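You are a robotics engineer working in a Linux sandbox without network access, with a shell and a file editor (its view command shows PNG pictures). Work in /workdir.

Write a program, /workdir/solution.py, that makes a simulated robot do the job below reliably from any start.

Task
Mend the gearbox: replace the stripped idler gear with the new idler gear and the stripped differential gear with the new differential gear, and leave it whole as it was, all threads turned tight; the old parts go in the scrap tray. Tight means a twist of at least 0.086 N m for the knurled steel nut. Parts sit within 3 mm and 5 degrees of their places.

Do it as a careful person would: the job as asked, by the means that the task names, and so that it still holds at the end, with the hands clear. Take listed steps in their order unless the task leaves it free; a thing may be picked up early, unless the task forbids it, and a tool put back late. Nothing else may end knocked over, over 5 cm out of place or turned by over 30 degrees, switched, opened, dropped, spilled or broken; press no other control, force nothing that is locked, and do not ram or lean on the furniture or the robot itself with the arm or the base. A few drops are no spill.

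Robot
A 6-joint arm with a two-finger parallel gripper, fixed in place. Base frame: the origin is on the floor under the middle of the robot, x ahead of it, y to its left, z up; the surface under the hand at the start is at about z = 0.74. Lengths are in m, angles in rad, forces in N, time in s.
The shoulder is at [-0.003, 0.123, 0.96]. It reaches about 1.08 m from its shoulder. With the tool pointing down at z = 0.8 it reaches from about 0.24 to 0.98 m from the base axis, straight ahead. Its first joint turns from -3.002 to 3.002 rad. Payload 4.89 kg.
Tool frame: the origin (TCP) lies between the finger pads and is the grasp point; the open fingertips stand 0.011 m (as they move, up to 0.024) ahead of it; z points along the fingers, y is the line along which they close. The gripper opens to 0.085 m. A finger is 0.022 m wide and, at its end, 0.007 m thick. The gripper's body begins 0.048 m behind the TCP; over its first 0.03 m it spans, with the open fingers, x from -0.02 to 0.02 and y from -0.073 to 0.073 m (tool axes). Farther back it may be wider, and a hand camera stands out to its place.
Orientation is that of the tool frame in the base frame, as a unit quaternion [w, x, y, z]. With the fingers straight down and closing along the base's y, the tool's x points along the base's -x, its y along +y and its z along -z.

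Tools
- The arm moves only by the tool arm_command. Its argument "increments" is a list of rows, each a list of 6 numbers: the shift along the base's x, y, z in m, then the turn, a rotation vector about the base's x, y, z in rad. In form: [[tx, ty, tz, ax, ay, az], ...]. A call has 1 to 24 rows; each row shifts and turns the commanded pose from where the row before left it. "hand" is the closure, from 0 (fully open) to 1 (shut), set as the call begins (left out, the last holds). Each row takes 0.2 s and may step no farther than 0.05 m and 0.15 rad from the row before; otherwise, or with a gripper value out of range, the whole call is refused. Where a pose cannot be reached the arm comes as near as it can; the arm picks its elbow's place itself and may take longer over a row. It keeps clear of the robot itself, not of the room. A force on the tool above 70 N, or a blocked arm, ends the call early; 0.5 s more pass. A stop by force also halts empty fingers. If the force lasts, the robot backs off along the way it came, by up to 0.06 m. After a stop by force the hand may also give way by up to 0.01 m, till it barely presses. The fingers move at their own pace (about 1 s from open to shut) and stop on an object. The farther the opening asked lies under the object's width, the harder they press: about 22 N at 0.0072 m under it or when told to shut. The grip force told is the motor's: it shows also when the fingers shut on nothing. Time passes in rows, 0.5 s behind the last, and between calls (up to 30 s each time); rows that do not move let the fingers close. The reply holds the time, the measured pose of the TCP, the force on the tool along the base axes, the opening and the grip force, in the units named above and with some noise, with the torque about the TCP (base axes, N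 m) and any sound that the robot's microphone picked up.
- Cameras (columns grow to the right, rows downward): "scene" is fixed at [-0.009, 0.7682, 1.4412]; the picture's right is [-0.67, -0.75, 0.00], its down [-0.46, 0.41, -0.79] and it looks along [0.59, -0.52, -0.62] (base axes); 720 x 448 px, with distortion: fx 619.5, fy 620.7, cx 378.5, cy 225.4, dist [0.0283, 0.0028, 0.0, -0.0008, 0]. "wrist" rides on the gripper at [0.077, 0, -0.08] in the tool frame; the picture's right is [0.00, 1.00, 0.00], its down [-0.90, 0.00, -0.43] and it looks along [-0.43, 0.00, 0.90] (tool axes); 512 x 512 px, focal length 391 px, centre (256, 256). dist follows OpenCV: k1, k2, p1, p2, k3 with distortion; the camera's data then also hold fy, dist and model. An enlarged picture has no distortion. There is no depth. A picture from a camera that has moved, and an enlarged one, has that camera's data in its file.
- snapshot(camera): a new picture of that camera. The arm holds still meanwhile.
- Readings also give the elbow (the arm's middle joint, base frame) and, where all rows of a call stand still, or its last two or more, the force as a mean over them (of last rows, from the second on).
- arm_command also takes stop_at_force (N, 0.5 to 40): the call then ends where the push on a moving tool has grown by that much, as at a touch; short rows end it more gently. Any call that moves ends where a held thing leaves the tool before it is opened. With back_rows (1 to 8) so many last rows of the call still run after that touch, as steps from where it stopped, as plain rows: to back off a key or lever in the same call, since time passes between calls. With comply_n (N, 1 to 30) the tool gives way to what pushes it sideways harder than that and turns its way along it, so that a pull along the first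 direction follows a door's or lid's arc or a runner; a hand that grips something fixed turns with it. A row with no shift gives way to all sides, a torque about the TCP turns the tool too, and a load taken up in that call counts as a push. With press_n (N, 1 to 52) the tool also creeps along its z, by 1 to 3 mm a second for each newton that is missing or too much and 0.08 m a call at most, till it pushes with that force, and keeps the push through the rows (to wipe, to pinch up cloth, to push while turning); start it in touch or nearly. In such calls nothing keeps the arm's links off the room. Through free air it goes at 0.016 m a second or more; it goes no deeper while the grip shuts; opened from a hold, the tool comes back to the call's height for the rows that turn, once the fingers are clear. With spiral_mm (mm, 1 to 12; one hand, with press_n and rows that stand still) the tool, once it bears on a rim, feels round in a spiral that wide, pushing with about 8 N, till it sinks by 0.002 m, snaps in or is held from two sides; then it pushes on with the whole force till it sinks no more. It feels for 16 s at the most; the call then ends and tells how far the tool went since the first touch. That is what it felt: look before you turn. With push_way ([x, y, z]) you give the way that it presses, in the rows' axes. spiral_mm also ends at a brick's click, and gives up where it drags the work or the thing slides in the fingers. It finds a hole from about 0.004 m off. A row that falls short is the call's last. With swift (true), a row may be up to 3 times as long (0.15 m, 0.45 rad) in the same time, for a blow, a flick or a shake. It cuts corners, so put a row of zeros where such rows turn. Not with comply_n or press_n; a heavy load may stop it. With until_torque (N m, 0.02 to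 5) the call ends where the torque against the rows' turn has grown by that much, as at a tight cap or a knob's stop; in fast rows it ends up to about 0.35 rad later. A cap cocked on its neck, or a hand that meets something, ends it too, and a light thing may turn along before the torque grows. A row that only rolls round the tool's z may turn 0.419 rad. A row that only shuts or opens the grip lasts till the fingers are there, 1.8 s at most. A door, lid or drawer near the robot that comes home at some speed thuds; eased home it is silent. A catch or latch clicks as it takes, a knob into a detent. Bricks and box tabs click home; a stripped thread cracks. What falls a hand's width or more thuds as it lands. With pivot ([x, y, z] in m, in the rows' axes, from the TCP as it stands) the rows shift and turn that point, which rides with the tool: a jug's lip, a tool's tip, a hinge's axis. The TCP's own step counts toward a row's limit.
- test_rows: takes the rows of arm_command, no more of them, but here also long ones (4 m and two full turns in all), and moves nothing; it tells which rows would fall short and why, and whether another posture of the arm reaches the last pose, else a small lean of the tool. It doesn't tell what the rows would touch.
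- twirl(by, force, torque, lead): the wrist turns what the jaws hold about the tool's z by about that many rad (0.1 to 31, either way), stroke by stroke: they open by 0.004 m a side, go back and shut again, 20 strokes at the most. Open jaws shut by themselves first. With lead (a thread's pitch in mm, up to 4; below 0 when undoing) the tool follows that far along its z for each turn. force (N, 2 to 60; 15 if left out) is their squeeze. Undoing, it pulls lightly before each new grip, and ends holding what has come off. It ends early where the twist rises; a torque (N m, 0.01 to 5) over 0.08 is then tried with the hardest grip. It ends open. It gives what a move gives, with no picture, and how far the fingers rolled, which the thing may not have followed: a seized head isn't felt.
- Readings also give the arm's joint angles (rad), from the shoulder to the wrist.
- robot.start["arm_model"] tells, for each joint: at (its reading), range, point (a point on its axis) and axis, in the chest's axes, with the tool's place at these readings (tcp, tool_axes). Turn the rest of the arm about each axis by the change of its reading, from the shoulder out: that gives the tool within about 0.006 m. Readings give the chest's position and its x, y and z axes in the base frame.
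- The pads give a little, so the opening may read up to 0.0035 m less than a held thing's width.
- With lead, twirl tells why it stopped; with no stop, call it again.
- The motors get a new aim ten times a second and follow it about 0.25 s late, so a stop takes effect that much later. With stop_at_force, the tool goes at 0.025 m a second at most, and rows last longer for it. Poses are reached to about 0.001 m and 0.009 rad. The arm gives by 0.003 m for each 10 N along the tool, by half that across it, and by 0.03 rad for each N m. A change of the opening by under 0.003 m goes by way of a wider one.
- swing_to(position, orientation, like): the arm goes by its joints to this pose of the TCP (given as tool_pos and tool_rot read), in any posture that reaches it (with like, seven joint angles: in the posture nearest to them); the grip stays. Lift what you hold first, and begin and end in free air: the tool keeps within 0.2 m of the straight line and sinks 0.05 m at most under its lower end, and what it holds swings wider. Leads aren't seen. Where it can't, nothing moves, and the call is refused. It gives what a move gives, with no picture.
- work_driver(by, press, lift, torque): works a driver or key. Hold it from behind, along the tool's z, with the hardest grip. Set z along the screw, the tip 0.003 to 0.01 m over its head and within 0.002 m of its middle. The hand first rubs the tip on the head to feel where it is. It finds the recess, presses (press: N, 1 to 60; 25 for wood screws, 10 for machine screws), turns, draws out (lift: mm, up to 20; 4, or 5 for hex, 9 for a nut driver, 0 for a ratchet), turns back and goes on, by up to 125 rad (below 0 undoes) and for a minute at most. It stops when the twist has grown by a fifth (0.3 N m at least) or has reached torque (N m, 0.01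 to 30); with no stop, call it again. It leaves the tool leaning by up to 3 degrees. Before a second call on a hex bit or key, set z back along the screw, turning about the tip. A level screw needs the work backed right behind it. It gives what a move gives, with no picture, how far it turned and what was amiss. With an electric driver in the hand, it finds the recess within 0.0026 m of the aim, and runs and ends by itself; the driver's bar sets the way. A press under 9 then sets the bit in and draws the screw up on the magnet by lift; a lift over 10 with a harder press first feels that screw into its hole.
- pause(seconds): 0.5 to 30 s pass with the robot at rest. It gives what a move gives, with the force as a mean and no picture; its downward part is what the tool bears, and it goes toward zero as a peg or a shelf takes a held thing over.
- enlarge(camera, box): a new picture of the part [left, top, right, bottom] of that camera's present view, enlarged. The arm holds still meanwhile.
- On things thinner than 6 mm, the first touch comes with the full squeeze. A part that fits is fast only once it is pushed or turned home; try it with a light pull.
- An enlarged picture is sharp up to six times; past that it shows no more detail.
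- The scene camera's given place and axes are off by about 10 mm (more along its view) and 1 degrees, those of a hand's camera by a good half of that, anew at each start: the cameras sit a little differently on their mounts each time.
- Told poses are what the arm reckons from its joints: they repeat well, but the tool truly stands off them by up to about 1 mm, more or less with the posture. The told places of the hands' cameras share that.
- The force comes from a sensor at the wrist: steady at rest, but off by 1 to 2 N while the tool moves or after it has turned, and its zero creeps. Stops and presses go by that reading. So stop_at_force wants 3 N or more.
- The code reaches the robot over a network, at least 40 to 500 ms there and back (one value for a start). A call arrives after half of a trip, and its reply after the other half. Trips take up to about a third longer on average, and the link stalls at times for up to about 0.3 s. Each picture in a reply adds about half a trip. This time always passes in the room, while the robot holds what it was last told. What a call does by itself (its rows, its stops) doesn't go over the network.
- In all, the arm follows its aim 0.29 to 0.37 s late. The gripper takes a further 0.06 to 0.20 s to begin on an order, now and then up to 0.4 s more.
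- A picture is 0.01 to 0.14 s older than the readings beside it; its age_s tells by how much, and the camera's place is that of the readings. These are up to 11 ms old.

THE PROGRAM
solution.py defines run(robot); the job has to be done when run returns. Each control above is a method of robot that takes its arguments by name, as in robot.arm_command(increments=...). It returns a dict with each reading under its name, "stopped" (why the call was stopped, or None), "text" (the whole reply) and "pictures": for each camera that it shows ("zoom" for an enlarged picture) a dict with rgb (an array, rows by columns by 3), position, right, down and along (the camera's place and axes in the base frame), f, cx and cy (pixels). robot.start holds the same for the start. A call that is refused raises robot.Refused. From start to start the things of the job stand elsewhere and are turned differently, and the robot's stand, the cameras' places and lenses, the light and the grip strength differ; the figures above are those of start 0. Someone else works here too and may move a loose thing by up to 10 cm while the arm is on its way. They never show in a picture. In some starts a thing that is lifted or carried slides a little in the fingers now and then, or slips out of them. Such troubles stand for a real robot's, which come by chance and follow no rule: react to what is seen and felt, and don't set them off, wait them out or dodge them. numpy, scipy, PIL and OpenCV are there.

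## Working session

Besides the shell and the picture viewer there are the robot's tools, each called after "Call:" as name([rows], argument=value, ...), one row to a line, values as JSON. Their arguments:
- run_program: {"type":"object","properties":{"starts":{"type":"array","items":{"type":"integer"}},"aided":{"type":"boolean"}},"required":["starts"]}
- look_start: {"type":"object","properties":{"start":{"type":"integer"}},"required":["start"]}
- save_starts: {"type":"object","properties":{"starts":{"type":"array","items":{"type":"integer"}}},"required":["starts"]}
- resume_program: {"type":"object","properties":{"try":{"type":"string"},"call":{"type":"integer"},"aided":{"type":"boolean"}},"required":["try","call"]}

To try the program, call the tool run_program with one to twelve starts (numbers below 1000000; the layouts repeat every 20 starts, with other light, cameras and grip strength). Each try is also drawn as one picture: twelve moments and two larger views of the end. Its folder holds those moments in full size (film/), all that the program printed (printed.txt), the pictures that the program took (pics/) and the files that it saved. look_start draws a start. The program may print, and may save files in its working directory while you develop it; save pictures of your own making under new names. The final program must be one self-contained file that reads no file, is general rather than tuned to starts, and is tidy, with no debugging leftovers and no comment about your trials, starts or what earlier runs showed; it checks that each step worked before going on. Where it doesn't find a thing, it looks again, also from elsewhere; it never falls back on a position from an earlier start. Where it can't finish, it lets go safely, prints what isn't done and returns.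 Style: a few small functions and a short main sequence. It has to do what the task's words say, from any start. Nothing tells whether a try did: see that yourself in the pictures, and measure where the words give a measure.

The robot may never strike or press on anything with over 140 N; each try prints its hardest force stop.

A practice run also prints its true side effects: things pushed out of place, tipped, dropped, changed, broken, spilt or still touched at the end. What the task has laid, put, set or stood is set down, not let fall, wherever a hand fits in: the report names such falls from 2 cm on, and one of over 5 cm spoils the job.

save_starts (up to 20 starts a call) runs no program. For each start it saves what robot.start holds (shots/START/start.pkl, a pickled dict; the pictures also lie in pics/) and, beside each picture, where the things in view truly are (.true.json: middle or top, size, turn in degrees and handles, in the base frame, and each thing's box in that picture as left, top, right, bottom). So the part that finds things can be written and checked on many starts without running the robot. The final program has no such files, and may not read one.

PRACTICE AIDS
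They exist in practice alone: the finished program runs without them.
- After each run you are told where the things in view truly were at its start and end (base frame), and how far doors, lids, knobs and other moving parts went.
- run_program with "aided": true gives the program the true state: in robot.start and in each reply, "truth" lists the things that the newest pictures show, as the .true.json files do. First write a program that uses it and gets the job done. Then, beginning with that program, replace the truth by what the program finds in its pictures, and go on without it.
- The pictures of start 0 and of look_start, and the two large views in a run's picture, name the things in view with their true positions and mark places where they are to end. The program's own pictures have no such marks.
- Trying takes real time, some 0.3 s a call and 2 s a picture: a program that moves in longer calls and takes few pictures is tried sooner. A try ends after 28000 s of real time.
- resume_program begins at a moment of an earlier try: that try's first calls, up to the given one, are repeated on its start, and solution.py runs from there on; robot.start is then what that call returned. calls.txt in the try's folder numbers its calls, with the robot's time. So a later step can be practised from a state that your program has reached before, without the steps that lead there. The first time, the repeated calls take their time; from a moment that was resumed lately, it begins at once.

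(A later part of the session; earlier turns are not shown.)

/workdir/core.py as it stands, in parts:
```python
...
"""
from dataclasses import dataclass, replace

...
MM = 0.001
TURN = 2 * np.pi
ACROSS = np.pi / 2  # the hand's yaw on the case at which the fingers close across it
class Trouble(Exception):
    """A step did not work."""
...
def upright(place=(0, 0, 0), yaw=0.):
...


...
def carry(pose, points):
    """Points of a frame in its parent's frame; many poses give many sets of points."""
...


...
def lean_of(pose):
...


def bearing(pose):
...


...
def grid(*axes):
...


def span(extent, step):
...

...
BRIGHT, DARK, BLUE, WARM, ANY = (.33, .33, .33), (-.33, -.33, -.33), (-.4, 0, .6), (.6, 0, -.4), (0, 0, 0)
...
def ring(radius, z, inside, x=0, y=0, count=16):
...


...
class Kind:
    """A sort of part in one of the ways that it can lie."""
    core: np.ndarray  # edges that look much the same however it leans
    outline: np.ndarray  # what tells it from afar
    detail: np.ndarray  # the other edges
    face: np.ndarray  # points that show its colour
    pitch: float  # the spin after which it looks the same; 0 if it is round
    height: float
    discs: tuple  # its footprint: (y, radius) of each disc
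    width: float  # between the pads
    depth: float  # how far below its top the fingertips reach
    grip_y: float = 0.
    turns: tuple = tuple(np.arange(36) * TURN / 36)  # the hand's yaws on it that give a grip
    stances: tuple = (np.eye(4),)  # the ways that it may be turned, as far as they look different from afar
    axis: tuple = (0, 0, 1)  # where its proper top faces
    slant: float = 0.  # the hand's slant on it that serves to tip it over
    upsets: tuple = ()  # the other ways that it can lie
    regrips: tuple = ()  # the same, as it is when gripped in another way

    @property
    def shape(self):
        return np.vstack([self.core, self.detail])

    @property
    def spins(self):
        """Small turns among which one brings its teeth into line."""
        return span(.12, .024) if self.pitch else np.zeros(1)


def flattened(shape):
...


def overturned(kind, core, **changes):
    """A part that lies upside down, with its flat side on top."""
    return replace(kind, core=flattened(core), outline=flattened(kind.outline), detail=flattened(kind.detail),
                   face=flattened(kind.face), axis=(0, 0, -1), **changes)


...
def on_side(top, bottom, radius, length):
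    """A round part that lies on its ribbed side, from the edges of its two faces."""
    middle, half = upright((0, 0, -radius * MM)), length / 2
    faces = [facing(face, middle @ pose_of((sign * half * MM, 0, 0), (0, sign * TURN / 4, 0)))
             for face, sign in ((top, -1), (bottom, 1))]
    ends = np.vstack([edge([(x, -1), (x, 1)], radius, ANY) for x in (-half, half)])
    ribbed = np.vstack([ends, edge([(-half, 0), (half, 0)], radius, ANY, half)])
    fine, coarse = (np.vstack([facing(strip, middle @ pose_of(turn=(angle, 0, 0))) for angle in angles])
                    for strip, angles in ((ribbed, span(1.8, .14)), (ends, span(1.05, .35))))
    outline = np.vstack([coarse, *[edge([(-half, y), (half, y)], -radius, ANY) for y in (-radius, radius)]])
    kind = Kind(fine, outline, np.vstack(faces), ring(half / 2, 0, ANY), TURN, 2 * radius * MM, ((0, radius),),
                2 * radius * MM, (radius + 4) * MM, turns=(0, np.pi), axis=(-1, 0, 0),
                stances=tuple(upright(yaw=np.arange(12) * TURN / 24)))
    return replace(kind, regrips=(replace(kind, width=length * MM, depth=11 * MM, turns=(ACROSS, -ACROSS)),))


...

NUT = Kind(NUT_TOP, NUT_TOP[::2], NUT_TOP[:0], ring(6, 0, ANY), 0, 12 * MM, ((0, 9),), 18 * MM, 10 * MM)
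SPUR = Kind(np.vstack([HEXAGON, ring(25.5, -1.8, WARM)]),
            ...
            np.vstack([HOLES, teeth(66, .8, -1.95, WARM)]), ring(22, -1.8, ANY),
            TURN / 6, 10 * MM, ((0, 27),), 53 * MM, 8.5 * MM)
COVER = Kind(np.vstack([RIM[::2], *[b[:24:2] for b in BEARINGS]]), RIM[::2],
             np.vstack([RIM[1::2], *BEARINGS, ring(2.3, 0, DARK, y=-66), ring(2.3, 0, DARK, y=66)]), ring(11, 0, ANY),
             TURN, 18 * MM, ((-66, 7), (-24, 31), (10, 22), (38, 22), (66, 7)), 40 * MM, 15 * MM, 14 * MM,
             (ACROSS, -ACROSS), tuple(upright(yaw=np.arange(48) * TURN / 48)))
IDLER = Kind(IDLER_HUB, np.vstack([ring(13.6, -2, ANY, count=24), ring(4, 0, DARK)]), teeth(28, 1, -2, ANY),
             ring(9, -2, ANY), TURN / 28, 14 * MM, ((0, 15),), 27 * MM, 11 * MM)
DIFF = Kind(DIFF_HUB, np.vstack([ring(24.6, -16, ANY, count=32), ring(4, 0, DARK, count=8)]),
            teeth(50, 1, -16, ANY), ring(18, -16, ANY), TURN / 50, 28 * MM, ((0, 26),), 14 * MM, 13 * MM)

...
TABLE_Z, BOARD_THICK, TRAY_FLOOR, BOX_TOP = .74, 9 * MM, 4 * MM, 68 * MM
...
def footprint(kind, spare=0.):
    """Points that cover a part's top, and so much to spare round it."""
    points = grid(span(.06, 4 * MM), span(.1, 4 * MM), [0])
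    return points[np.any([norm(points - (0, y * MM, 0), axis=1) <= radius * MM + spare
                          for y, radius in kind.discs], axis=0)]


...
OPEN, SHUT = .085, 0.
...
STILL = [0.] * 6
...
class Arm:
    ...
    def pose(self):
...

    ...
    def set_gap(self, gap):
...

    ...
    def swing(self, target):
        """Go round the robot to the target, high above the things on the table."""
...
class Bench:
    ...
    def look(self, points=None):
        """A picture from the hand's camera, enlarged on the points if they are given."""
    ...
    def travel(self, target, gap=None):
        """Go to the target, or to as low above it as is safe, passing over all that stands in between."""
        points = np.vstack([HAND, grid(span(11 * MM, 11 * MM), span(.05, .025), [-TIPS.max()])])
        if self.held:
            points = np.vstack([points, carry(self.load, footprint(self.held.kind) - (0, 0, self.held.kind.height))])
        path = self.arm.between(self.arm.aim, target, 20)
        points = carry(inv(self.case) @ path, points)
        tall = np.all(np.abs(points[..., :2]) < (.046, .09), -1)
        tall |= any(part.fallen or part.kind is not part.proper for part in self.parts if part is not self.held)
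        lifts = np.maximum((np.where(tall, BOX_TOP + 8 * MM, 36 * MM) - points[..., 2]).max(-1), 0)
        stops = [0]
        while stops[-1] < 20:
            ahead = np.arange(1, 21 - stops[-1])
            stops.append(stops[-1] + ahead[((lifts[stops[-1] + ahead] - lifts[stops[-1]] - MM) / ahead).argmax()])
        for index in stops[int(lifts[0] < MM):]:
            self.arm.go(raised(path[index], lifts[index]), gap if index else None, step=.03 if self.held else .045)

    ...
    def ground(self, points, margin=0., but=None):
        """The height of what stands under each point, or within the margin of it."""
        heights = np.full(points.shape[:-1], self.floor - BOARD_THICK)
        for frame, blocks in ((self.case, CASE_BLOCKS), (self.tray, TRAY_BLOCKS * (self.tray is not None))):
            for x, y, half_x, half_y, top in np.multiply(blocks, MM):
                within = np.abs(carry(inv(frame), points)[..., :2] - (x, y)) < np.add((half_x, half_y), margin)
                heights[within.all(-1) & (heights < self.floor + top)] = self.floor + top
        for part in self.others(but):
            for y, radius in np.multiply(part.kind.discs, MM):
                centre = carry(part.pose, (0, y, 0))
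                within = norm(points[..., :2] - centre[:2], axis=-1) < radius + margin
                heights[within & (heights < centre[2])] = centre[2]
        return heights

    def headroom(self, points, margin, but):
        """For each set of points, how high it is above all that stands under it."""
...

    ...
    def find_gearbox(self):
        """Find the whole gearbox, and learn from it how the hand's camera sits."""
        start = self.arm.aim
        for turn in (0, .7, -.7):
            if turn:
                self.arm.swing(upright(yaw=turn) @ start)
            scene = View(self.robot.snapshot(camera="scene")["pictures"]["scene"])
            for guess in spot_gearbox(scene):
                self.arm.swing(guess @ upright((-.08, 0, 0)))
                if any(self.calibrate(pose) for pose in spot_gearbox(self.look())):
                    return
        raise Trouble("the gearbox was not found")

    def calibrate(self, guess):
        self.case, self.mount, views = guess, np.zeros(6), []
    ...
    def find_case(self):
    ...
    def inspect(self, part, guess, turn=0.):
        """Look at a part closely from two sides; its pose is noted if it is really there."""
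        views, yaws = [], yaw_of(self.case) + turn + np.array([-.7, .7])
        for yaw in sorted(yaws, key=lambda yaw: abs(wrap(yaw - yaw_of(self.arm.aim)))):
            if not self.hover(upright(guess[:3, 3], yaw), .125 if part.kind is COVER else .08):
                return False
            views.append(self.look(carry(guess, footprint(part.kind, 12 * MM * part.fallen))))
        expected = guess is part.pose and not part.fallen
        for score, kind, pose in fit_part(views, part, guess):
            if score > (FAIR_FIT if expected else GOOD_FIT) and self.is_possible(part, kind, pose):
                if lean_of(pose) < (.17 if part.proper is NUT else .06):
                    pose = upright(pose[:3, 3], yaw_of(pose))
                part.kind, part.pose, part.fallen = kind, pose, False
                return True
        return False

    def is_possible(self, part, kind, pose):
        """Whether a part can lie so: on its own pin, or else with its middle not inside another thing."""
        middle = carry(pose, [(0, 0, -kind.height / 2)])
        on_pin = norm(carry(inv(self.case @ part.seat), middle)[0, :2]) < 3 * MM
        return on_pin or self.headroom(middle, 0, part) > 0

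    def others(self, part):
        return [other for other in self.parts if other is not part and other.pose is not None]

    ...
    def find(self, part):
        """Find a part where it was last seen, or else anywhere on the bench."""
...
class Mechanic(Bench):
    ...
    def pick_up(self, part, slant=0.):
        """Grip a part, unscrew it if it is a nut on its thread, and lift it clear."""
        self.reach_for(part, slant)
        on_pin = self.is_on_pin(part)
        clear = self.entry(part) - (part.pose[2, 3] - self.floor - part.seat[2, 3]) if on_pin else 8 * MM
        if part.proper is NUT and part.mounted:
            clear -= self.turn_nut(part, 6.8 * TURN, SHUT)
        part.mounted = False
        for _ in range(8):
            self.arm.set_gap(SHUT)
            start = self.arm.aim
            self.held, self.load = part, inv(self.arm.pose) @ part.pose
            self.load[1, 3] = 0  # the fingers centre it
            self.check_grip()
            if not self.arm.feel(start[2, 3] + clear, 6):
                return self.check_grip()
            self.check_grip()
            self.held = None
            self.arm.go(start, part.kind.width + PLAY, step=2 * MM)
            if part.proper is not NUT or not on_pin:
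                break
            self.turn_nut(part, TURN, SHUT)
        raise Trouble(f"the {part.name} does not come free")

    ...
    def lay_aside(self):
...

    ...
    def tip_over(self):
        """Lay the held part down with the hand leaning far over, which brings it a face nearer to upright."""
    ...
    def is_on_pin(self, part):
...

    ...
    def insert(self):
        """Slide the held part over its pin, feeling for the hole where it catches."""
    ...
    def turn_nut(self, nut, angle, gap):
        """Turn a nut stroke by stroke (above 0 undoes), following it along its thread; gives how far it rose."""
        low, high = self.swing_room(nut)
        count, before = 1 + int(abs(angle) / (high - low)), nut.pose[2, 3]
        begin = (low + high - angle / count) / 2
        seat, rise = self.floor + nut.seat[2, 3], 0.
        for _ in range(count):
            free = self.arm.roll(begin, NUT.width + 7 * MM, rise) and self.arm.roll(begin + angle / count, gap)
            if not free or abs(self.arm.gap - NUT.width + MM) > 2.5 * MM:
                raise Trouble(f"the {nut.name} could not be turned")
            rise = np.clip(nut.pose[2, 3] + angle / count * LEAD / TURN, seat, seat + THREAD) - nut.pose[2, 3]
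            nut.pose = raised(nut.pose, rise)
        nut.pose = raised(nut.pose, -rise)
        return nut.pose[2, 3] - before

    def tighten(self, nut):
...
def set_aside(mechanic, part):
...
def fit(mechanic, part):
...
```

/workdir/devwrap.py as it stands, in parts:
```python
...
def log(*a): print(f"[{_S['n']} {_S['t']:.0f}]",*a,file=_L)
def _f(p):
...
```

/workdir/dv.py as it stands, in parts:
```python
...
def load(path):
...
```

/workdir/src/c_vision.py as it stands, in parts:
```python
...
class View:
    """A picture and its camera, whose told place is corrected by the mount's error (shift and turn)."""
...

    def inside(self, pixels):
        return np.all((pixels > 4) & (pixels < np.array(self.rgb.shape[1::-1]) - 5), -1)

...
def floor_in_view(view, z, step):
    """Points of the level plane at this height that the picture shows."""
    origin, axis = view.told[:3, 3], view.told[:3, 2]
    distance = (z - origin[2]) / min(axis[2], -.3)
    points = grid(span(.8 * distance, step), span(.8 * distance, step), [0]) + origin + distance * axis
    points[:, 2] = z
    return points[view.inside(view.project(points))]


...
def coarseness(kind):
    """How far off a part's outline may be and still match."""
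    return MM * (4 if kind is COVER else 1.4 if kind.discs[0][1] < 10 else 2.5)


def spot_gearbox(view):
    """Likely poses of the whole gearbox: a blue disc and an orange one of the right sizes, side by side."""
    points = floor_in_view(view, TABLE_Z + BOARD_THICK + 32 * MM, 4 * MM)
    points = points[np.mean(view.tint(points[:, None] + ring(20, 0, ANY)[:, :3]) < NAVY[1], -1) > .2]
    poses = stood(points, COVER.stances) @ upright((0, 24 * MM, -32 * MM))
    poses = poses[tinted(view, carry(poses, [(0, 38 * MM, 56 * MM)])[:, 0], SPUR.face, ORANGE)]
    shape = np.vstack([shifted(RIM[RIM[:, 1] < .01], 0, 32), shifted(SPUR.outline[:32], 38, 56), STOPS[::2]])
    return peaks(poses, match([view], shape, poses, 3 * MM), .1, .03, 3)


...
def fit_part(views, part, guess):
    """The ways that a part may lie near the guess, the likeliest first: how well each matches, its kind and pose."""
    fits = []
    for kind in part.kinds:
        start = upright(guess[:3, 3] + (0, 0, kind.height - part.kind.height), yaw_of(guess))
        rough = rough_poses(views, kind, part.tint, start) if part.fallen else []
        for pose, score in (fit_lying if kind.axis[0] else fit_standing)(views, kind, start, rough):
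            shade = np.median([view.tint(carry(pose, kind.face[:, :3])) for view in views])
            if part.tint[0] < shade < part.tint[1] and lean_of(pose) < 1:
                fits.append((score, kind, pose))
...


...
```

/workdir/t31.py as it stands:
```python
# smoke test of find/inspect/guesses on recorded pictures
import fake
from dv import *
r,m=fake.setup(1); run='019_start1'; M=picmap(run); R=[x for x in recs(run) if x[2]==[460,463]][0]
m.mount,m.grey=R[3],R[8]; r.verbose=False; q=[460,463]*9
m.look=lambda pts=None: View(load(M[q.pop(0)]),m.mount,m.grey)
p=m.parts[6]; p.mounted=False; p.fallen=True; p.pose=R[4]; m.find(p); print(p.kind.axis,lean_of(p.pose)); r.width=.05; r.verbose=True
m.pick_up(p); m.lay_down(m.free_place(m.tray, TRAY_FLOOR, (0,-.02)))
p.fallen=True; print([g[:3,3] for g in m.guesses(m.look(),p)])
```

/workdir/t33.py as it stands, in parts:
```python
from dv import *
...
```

```bash
cd /workdir && python3 - <<'E'
def sub(f,a,b):
    s=open(f).read(); assert s.count(a)==1,(f,a,s.count(a)); open(f,'w').write(s.replace(a,b))
def cut(f,a,b,new):
    s=open(f).read(); i=s.index(a); j=s.index(b,i) if b else len(s); open(f,'w').write(s[:i]+new+s[j:])
A,B,C,D,E,F,G=('src/'+n for n in('a_head.py','b_models.py','c_vision.py','d_arm.py','e_bench.py','f_work.py','g_job.py'))
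sub(A,"from dataclasses import","from contextlib import suppress\nfrom dataclasses import")
sub(B,"    discs: tuple  # its footprint: (y, radius) of each disc","    discs: tuple  # what it covers, as seen from above: y, z and radius of each disc")
sub(B,"face=flattened(kind.face), axis=(0, 0, -1), **changes)","face=flattened(kind.face), discs=np.multiply(kind.discs, (1, 0, 1)), axis=(0, 0, -1), **changes)")
sub(B,'''ring(half / 2, 0, ANY), TURN, 2 * radius * MM, ((0, radius),),
                2 * radius * MM, (radius + 4) * MM,''','''ring(half / 2, 0, ANY), TURN, 2 * radius * MM,
                ((0, 0, radius),), 2 * radius * MM, (radius + 4) * MM,''')
sub(B,"((0, 9),)","((0, 0, 9),)"); sub(B,"((0, 27),)","((0, 0, 27),)"); sub(B,"((0, 15),)","((0, 0, 15),)")
sub(B,'''((-66, 7), (-24, 31), (10, 22), (38, 22), (66, 7)), 40 * MM, 15 * MM, 14 * MM,
             (ACROSS, -ACROSS),''','''((-66, 0, 7), (-24, 0, 31), (10, 0, 22), (38, 0, 22), (66, 0, 7)), 40 * MM, 15 * MM,
             14 * MM, (ACROSS, -ACROSS),''')
sub(B,'''TURN / 50, 28 * MM, ((0, 26),), 14 * MM, 13 * MM)''','''TURN / 50, 28 * MM, ((0, -16, 26), (0, 0, 7)), 14 * MM, 13 * MM)''')
sub(B,'''                          for y, radius in kind.discs], axis=0)]
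''','''                          for y, _, radius in kind.discs], axis=0)]


def underside(kind):
    return footprint(kind) - (0, 0, kind.height)
''')
sub(C,"1.4 if kind.discs[0][1] < 10 else","1.4 if kind.discs[0][2] < 10 else")
sub(C,"lean_of(pose) < 1:","lean_of(pose) < .9:")
sub(C,'''a blue disc and an orange one of the right sizes, side by side."""''','''an orange disc, and beside it a blue one that it may partly hide."""''')
sub(E,'''            for y, radius in np.multiply(part.kind.discs, MM):
                centre = carry(part.pose, (0, y, 0))''','''            for y, z, radius in np.multiply(part.kind.discs, MM):
                centre = carry(part.pose, (0, y, z))''')
sub(E,"footprint(self.held.kind) - (0, 0, self.held.kind.height))])","underside(self.held.kind))])")
cut(E,"        start = self.arm.aim\n        for turn in (0, .7","        raise Trouble(\"the gearbox was not found\")",'''        scene = View(self.robot.snapshot(camera="scene")["pictures"]["scene"])
        middle = upright(floor_in_view(scene, TABLE_Z, .02)[0])
        for guess in [*spot_gearbox(scene), *upright(yaw=[0, .4, -.4, .8, -.8]) @ middle]:
            with suppress(Trouble):
                self.arm.swing(upright(yaw=bearing(guess)) @ upright((np.clip(norm(guess[:2, 3]) - .08, .4, .7), 0, 0)))
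                if any(self.calibrate(pose) for pose in spot_gearbox(self.look())):
                    return
''')
sub(E,"upright(floor_in_view(scene, TABLE_Z, .02)[0])","upright(scene.aim_at(TABLE_Z))")
sub(C,'''    def inside(self, pixels):''','''    def aim_at(self, z):
        """About where the camera's axis comes down to that height."""
        origin, axis = self.told[:3, 3], self.told[:3, 2]
        return origin + axis * (z - origin[2]) / min(axis[2], -.3)

    def inside(self, pixels):''')
cut(C,"    origin, axis = view.told[:3, 3], view.told[:3, 2]\n    distance","    return points[view.inside",'''    middle = view.aim_at(z)
    steps = span(.8 * norm(middle - view.told[:3, 3]), step)
    points = grid(steps + middle[0], steps + middle[1], [z])
''')
sub(E,"and self.is_possible(part, kind, pose):","and not self.is_other_steel(part, kind, pose):")
cut(E,"    def is_possible","    def others",'''    def is_other_steel(self, part, kind, pose):
        """Whether what looks like this nut is another nut or a bearing: off its stud, and inside a known thing."""
        middle = carry(pose, [(0, 0, -kind.height / 2)])
        on_stud = norm(carry(inv(self.case @ part.seat), middle)[0, :2]) < 3 * MM
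        return part.proper is NUT and not on_stud and self.headroom(middle, 0, part) < 0

''')
cut(F,"        on_pin = self.is_on_pin(part)\n        clear","        for _ in range(8):\n            self.arm.set_gap(SHUT)",'''        threaded = part.proper is NUT and self.is_on_pin(part)
        if threaded and part.mounted:
            self.turn_nut(part, 6.8 * TURN, SHUT)
        part.mounted = False
        clear = 6 * MM - min(self.headroom(carry(part.pose, underside(part.kind)), 2 * MM, part), 0)
''')
sub(F,"            if part.proper is not NUT or not on_pin:","            if not threaded:")
sub(F,"following it along its thread; gives how far it rose.","following it along its thread.")
sub(F,"count, before = 1 + int(abs(angle) / (high - low)), nut.pose[2, 3]","count = 1 + int(abs(angle) / (high - low))")
sub(F,"        return nut.pose[2, 3] - before\n","")
E
cat > x3.py <<'E'

# practice only: many forced drops of one sort of part, to exercise the recovery
import random as _rnd
_R=_rnd.Random(); _ps2=persist
def _cycle(m,part,there):
    def step(m,part):
        if there=='aside':
            if part.mounted: m.find_case()
            return set_aside(m,part)
        if part.proper is NUT:
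            m.find_case(); m.find(part)
            if part.kind is NUT and m.is_on_pin(part): return True
            m.pick_up(part,part.kind.slant)
            if part.kind is part.proper and lean_of(m.load)<.1: m.insert()
            elif part.kind is not part.proper and m.load[0,:3]@part.kind.axis<.1: m.tip_over()
            else: m.lay_aside()
            return
        return fit(m,part)
    step.__name__=there; _S['drop']=_R.uniform(1,7); _ps2(m,step,part)
def persist(m,step,part):
    if 'mode' not in _S:
        _R.seed(str(m.robot.start['tool_pos'])); _S['mode']=MODES[round(abs(m.robot.start['tool_pos'][0])*1e4)]; log('MODE',_S['mode'])
    mode=_S['mode']; P=m.parts; _S['drop']=None
    if mode=='gears' and step is scrap: _S['drop']=_R.uniform(1,7)
    _ps2(m,step,part)
    while True:
        if mode=='top' and step is set_aside and part is P[1]: todo=[(P[1],'on'),(P[0],'on'),(P[0],'aside'),(P[1],'aside')]
        elif mode=='nuts' and step is set_aside and part is P[2]: todo=[(P[2],'on'),(P[2],'aside'),(P[1],'on'),(P[1],'aside')]
        elif mode=='cover' and step is set_aside and part is P[4]: todo=[(P[4],'on'),(P[4],'aside')]
        elif mode=='gears' and step is scrap and part is P[6]: todo=[(P[7],'on'),(P[8],'on'),(P[8],'aside'),(P[7],'aside')]
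        else: return
        for p,there in todo:
            if _S['t']>1450: raise Trouble('practice over')
            _cycle(m,p,there)
_cm=Arm.command
def _command(s,rows,gap=None,**o):
    m=_S.get('m'); rows=np.array(rows,float)
    if _S.get('drop') and m and m.held and set(o)<={'stop_at_force'} and o.get('stop_at_force',6)==6:
        k=int(_S['drop']/.25); _S['drop']-=.25*len(rows)+.5
        if k<len(rows)-1 or _S['drop']<=0:
            _S['drop']=None; k=max(0,min(k,len(rows)-2))
            if k: _cm(s,rows[:k],**o)
            log('DROP',m.held.name,_f(inv(m.case)@s.pose)); _cm(s,rows[k:k+3]*(0 if o else 1),m.held.kind.width+.012); _cm(s,[STILL],SHUT)
            s.reading=dict(s.reading,stopped='let go on purpose'); s.aim=s.pose; return False
    return _cm(s,rows,gap,**o)
Arm.command=_command
E
python3 - <<'E'
import pickle
M={}
for s,mode in zip((0,3,4,5, 7,9,10,12, 13,15,16,18),['cover']*4+['gears']*4+['top','top','nuts','nuts']):
    M[round(abs(pickle.load(open(f'/workdir/shots/{s}/start.pkl','rb'))['tool_pos'][0])*1e4)]=mode
open('/workdir/x3.py','a').write(f'MODES={M}\n'); print(M)
E
sed -i 's/_S\[.t.\]>3000 or _time.process_time()>600/_S["t"]>CAP or _time.process_time()>CAP\/4/; s/^_SKIP=/CAP=3000\n_SKIP=/' devwrap.py; echo 'CAP=1750' >> x3.py
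./build.sh dev x3.py; python3 fake.py | tail -4; python3 t31.py | tail -3; python3 t33.py; awk 'length>120' core.py; python3 -c "
import solution"
```

```text
{3553: 'cover', 5118: 'cover', 206: 'cover', 3236: 'cover', 2766: 'gears', 5784: 'gears', 403: 'gears', 5586: 'gears', 6491: 'top', 3248: 'top', 2302: 'nuts', 2760: 'nuts'}
cover's nut [   0. -140.    0.] -45.0
cover [100.   0.   6.] 0.0
stripped idler gear [ 60. 242.   6.] 0.0
stripped differential gear [ 60. 192.  20.] 0.0
13 [ 60.  197.3  30.5] yaw 90 lean 14 None 3.5
1 [ 60.  197.3  30.5] yaw 90 lean 14 0.2751445086705203 None
[array([0.6521, 0.271 , 0.777 ]), array([0.6741, 0.2657, 0.777 ]), array([0.6681, 0.2917, 0.777 ]), array([0.6861, 0.235 , 0.777 ])]
8 0.4s [([26.0, -43.0], 0)]
23 0.4s [([-13.0, 95.0], -172), ([-8.0, 14.0], 0)]
72
```

```bash
cd /workdir && cat build.sh && wc -l src/*.py && cat x3.py
```

```text
#!/bin/bash
cd /workdir; cat src/[a-z]_*.py > core.py
if [ "$1" = final ]; then cp core.py solution.py; elif [ "$1" = dev ]; then cat core.py devwrap.py $2 > solution.py; fi
   75 src/a_head.py
  217 src/b_models.py
  276 src/c_vision.py
  118 src/d_arm.py
  196 src/e_bench.py
  237 src/f_work.py
  105 src/g_job.py
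 1224 total

# practice only: many forced drops of one sort of part, to exercise the recovery
import random as _rnd
_R=_rnd.Random(); _ps2=persist
def _cycle(m,part,there):
    def step(m,part):
        if there=='aside':
            if part.mounted: m.find_case()
            return set_aside(m,part)
        if part.proper is NUT:
            m.find_case(); m.find(part)
            if part.kind is NUT and m.is_on_pin(part): return True
            m.pick_up(part,part.kind.slant)
            if part.kind is part.proper and lean_of(m.load)<.1: m.insert()
            elif part.kind is not part.proper and m.load[0,:3]@part.kind.axis<.1: m.tip_over()
            else: m.lay_aside()
            return
        return fit(m,part)
    step.__name__=there; _S['drop']=_R.uniform(1,7); _ps2(m,step,part)
def persist(m,step,part):
    if 'mode' not in _S:
        _R.seed(str(m.robot.start['tool_pos'])); _S['mode']=MODES[round(abs(m.robot.start['tool_pos'][0])*1e4)]; log('MODE',_S['mode'])
    mode=_S['mode']; P=m.parts; _S['drop']=None
    if mode=='gears' and step is scrap: _S['drop']=_R.uniform(1,7)
    _ps2(m,step,part)
    while True:
        if mode=='top' and step is set_aside and part is P[1]: todo=[(P[1],'on'),(P[0],'on'),(P[0],'aside'),(P[1],'aside')]
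        elif mode=='nuts' and step is set_aside and part is P[2]: todo=[(P[2],'on'),(P[2],'aside'),(P[1],'on'),(P[1],'aside')]
        elif mode=='cover' and step is set_aside and part is P[4]: todo=[(P[4],'on'),(P[4],'aside')]
        elif mode=='gears' and step is scrap and part is P[6]: todo=[(P[7],'on'),(P[8],'on'),(P[8],'aside'),(P[7],'aside')]
        else: return
        for p,there in todo:
            if _S['t']>1450: raise Trouble('practice over')
            _cycle(m,p,there)
_cm=Arm.command
def _command(s,rows,gap=None,**o):
    m=_S.get('m'); rows=np.array(rows,float)
    if _S.get('drop') and m and m.held and set(o)<={'stop_at_force'} and o.get('stop_at_force',6)==6:
        k=int(_S['drop']/.25); _S['drop']-=.25*len(rows)+.5
        if k<len(rows)-1 or _S['drop']<=0:
            _S['drop']=None; k=max(0,min(k,len(rows)-2))
            if k: _cm(s,rows[:k],**o)
            log('DROP',m.held.name,_f(inv(m.case)@s.pose)); _cm(s,rows[k:k+3]*(0 if o else 1),m.held.kind.width+.012); _cm(s,[STILL],SHUT)
            s.reading=dict(s.reading,stopped='let go on purpose'); s.aim=s.pose; return False
    return _cm(s,rows,gap,**o)
Arm.command=_command
MODES={3553: 'cover', 5118: 'cover', 206: 'cover', 3236: 'cover', 2766: 'gears', 5784: 'gears', 403: 'gears', 5586: 'gears', 6491: 'top', 3248: 'top', 2302: 'nuts', 2760: 'nuts'}
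CAP=1750
```

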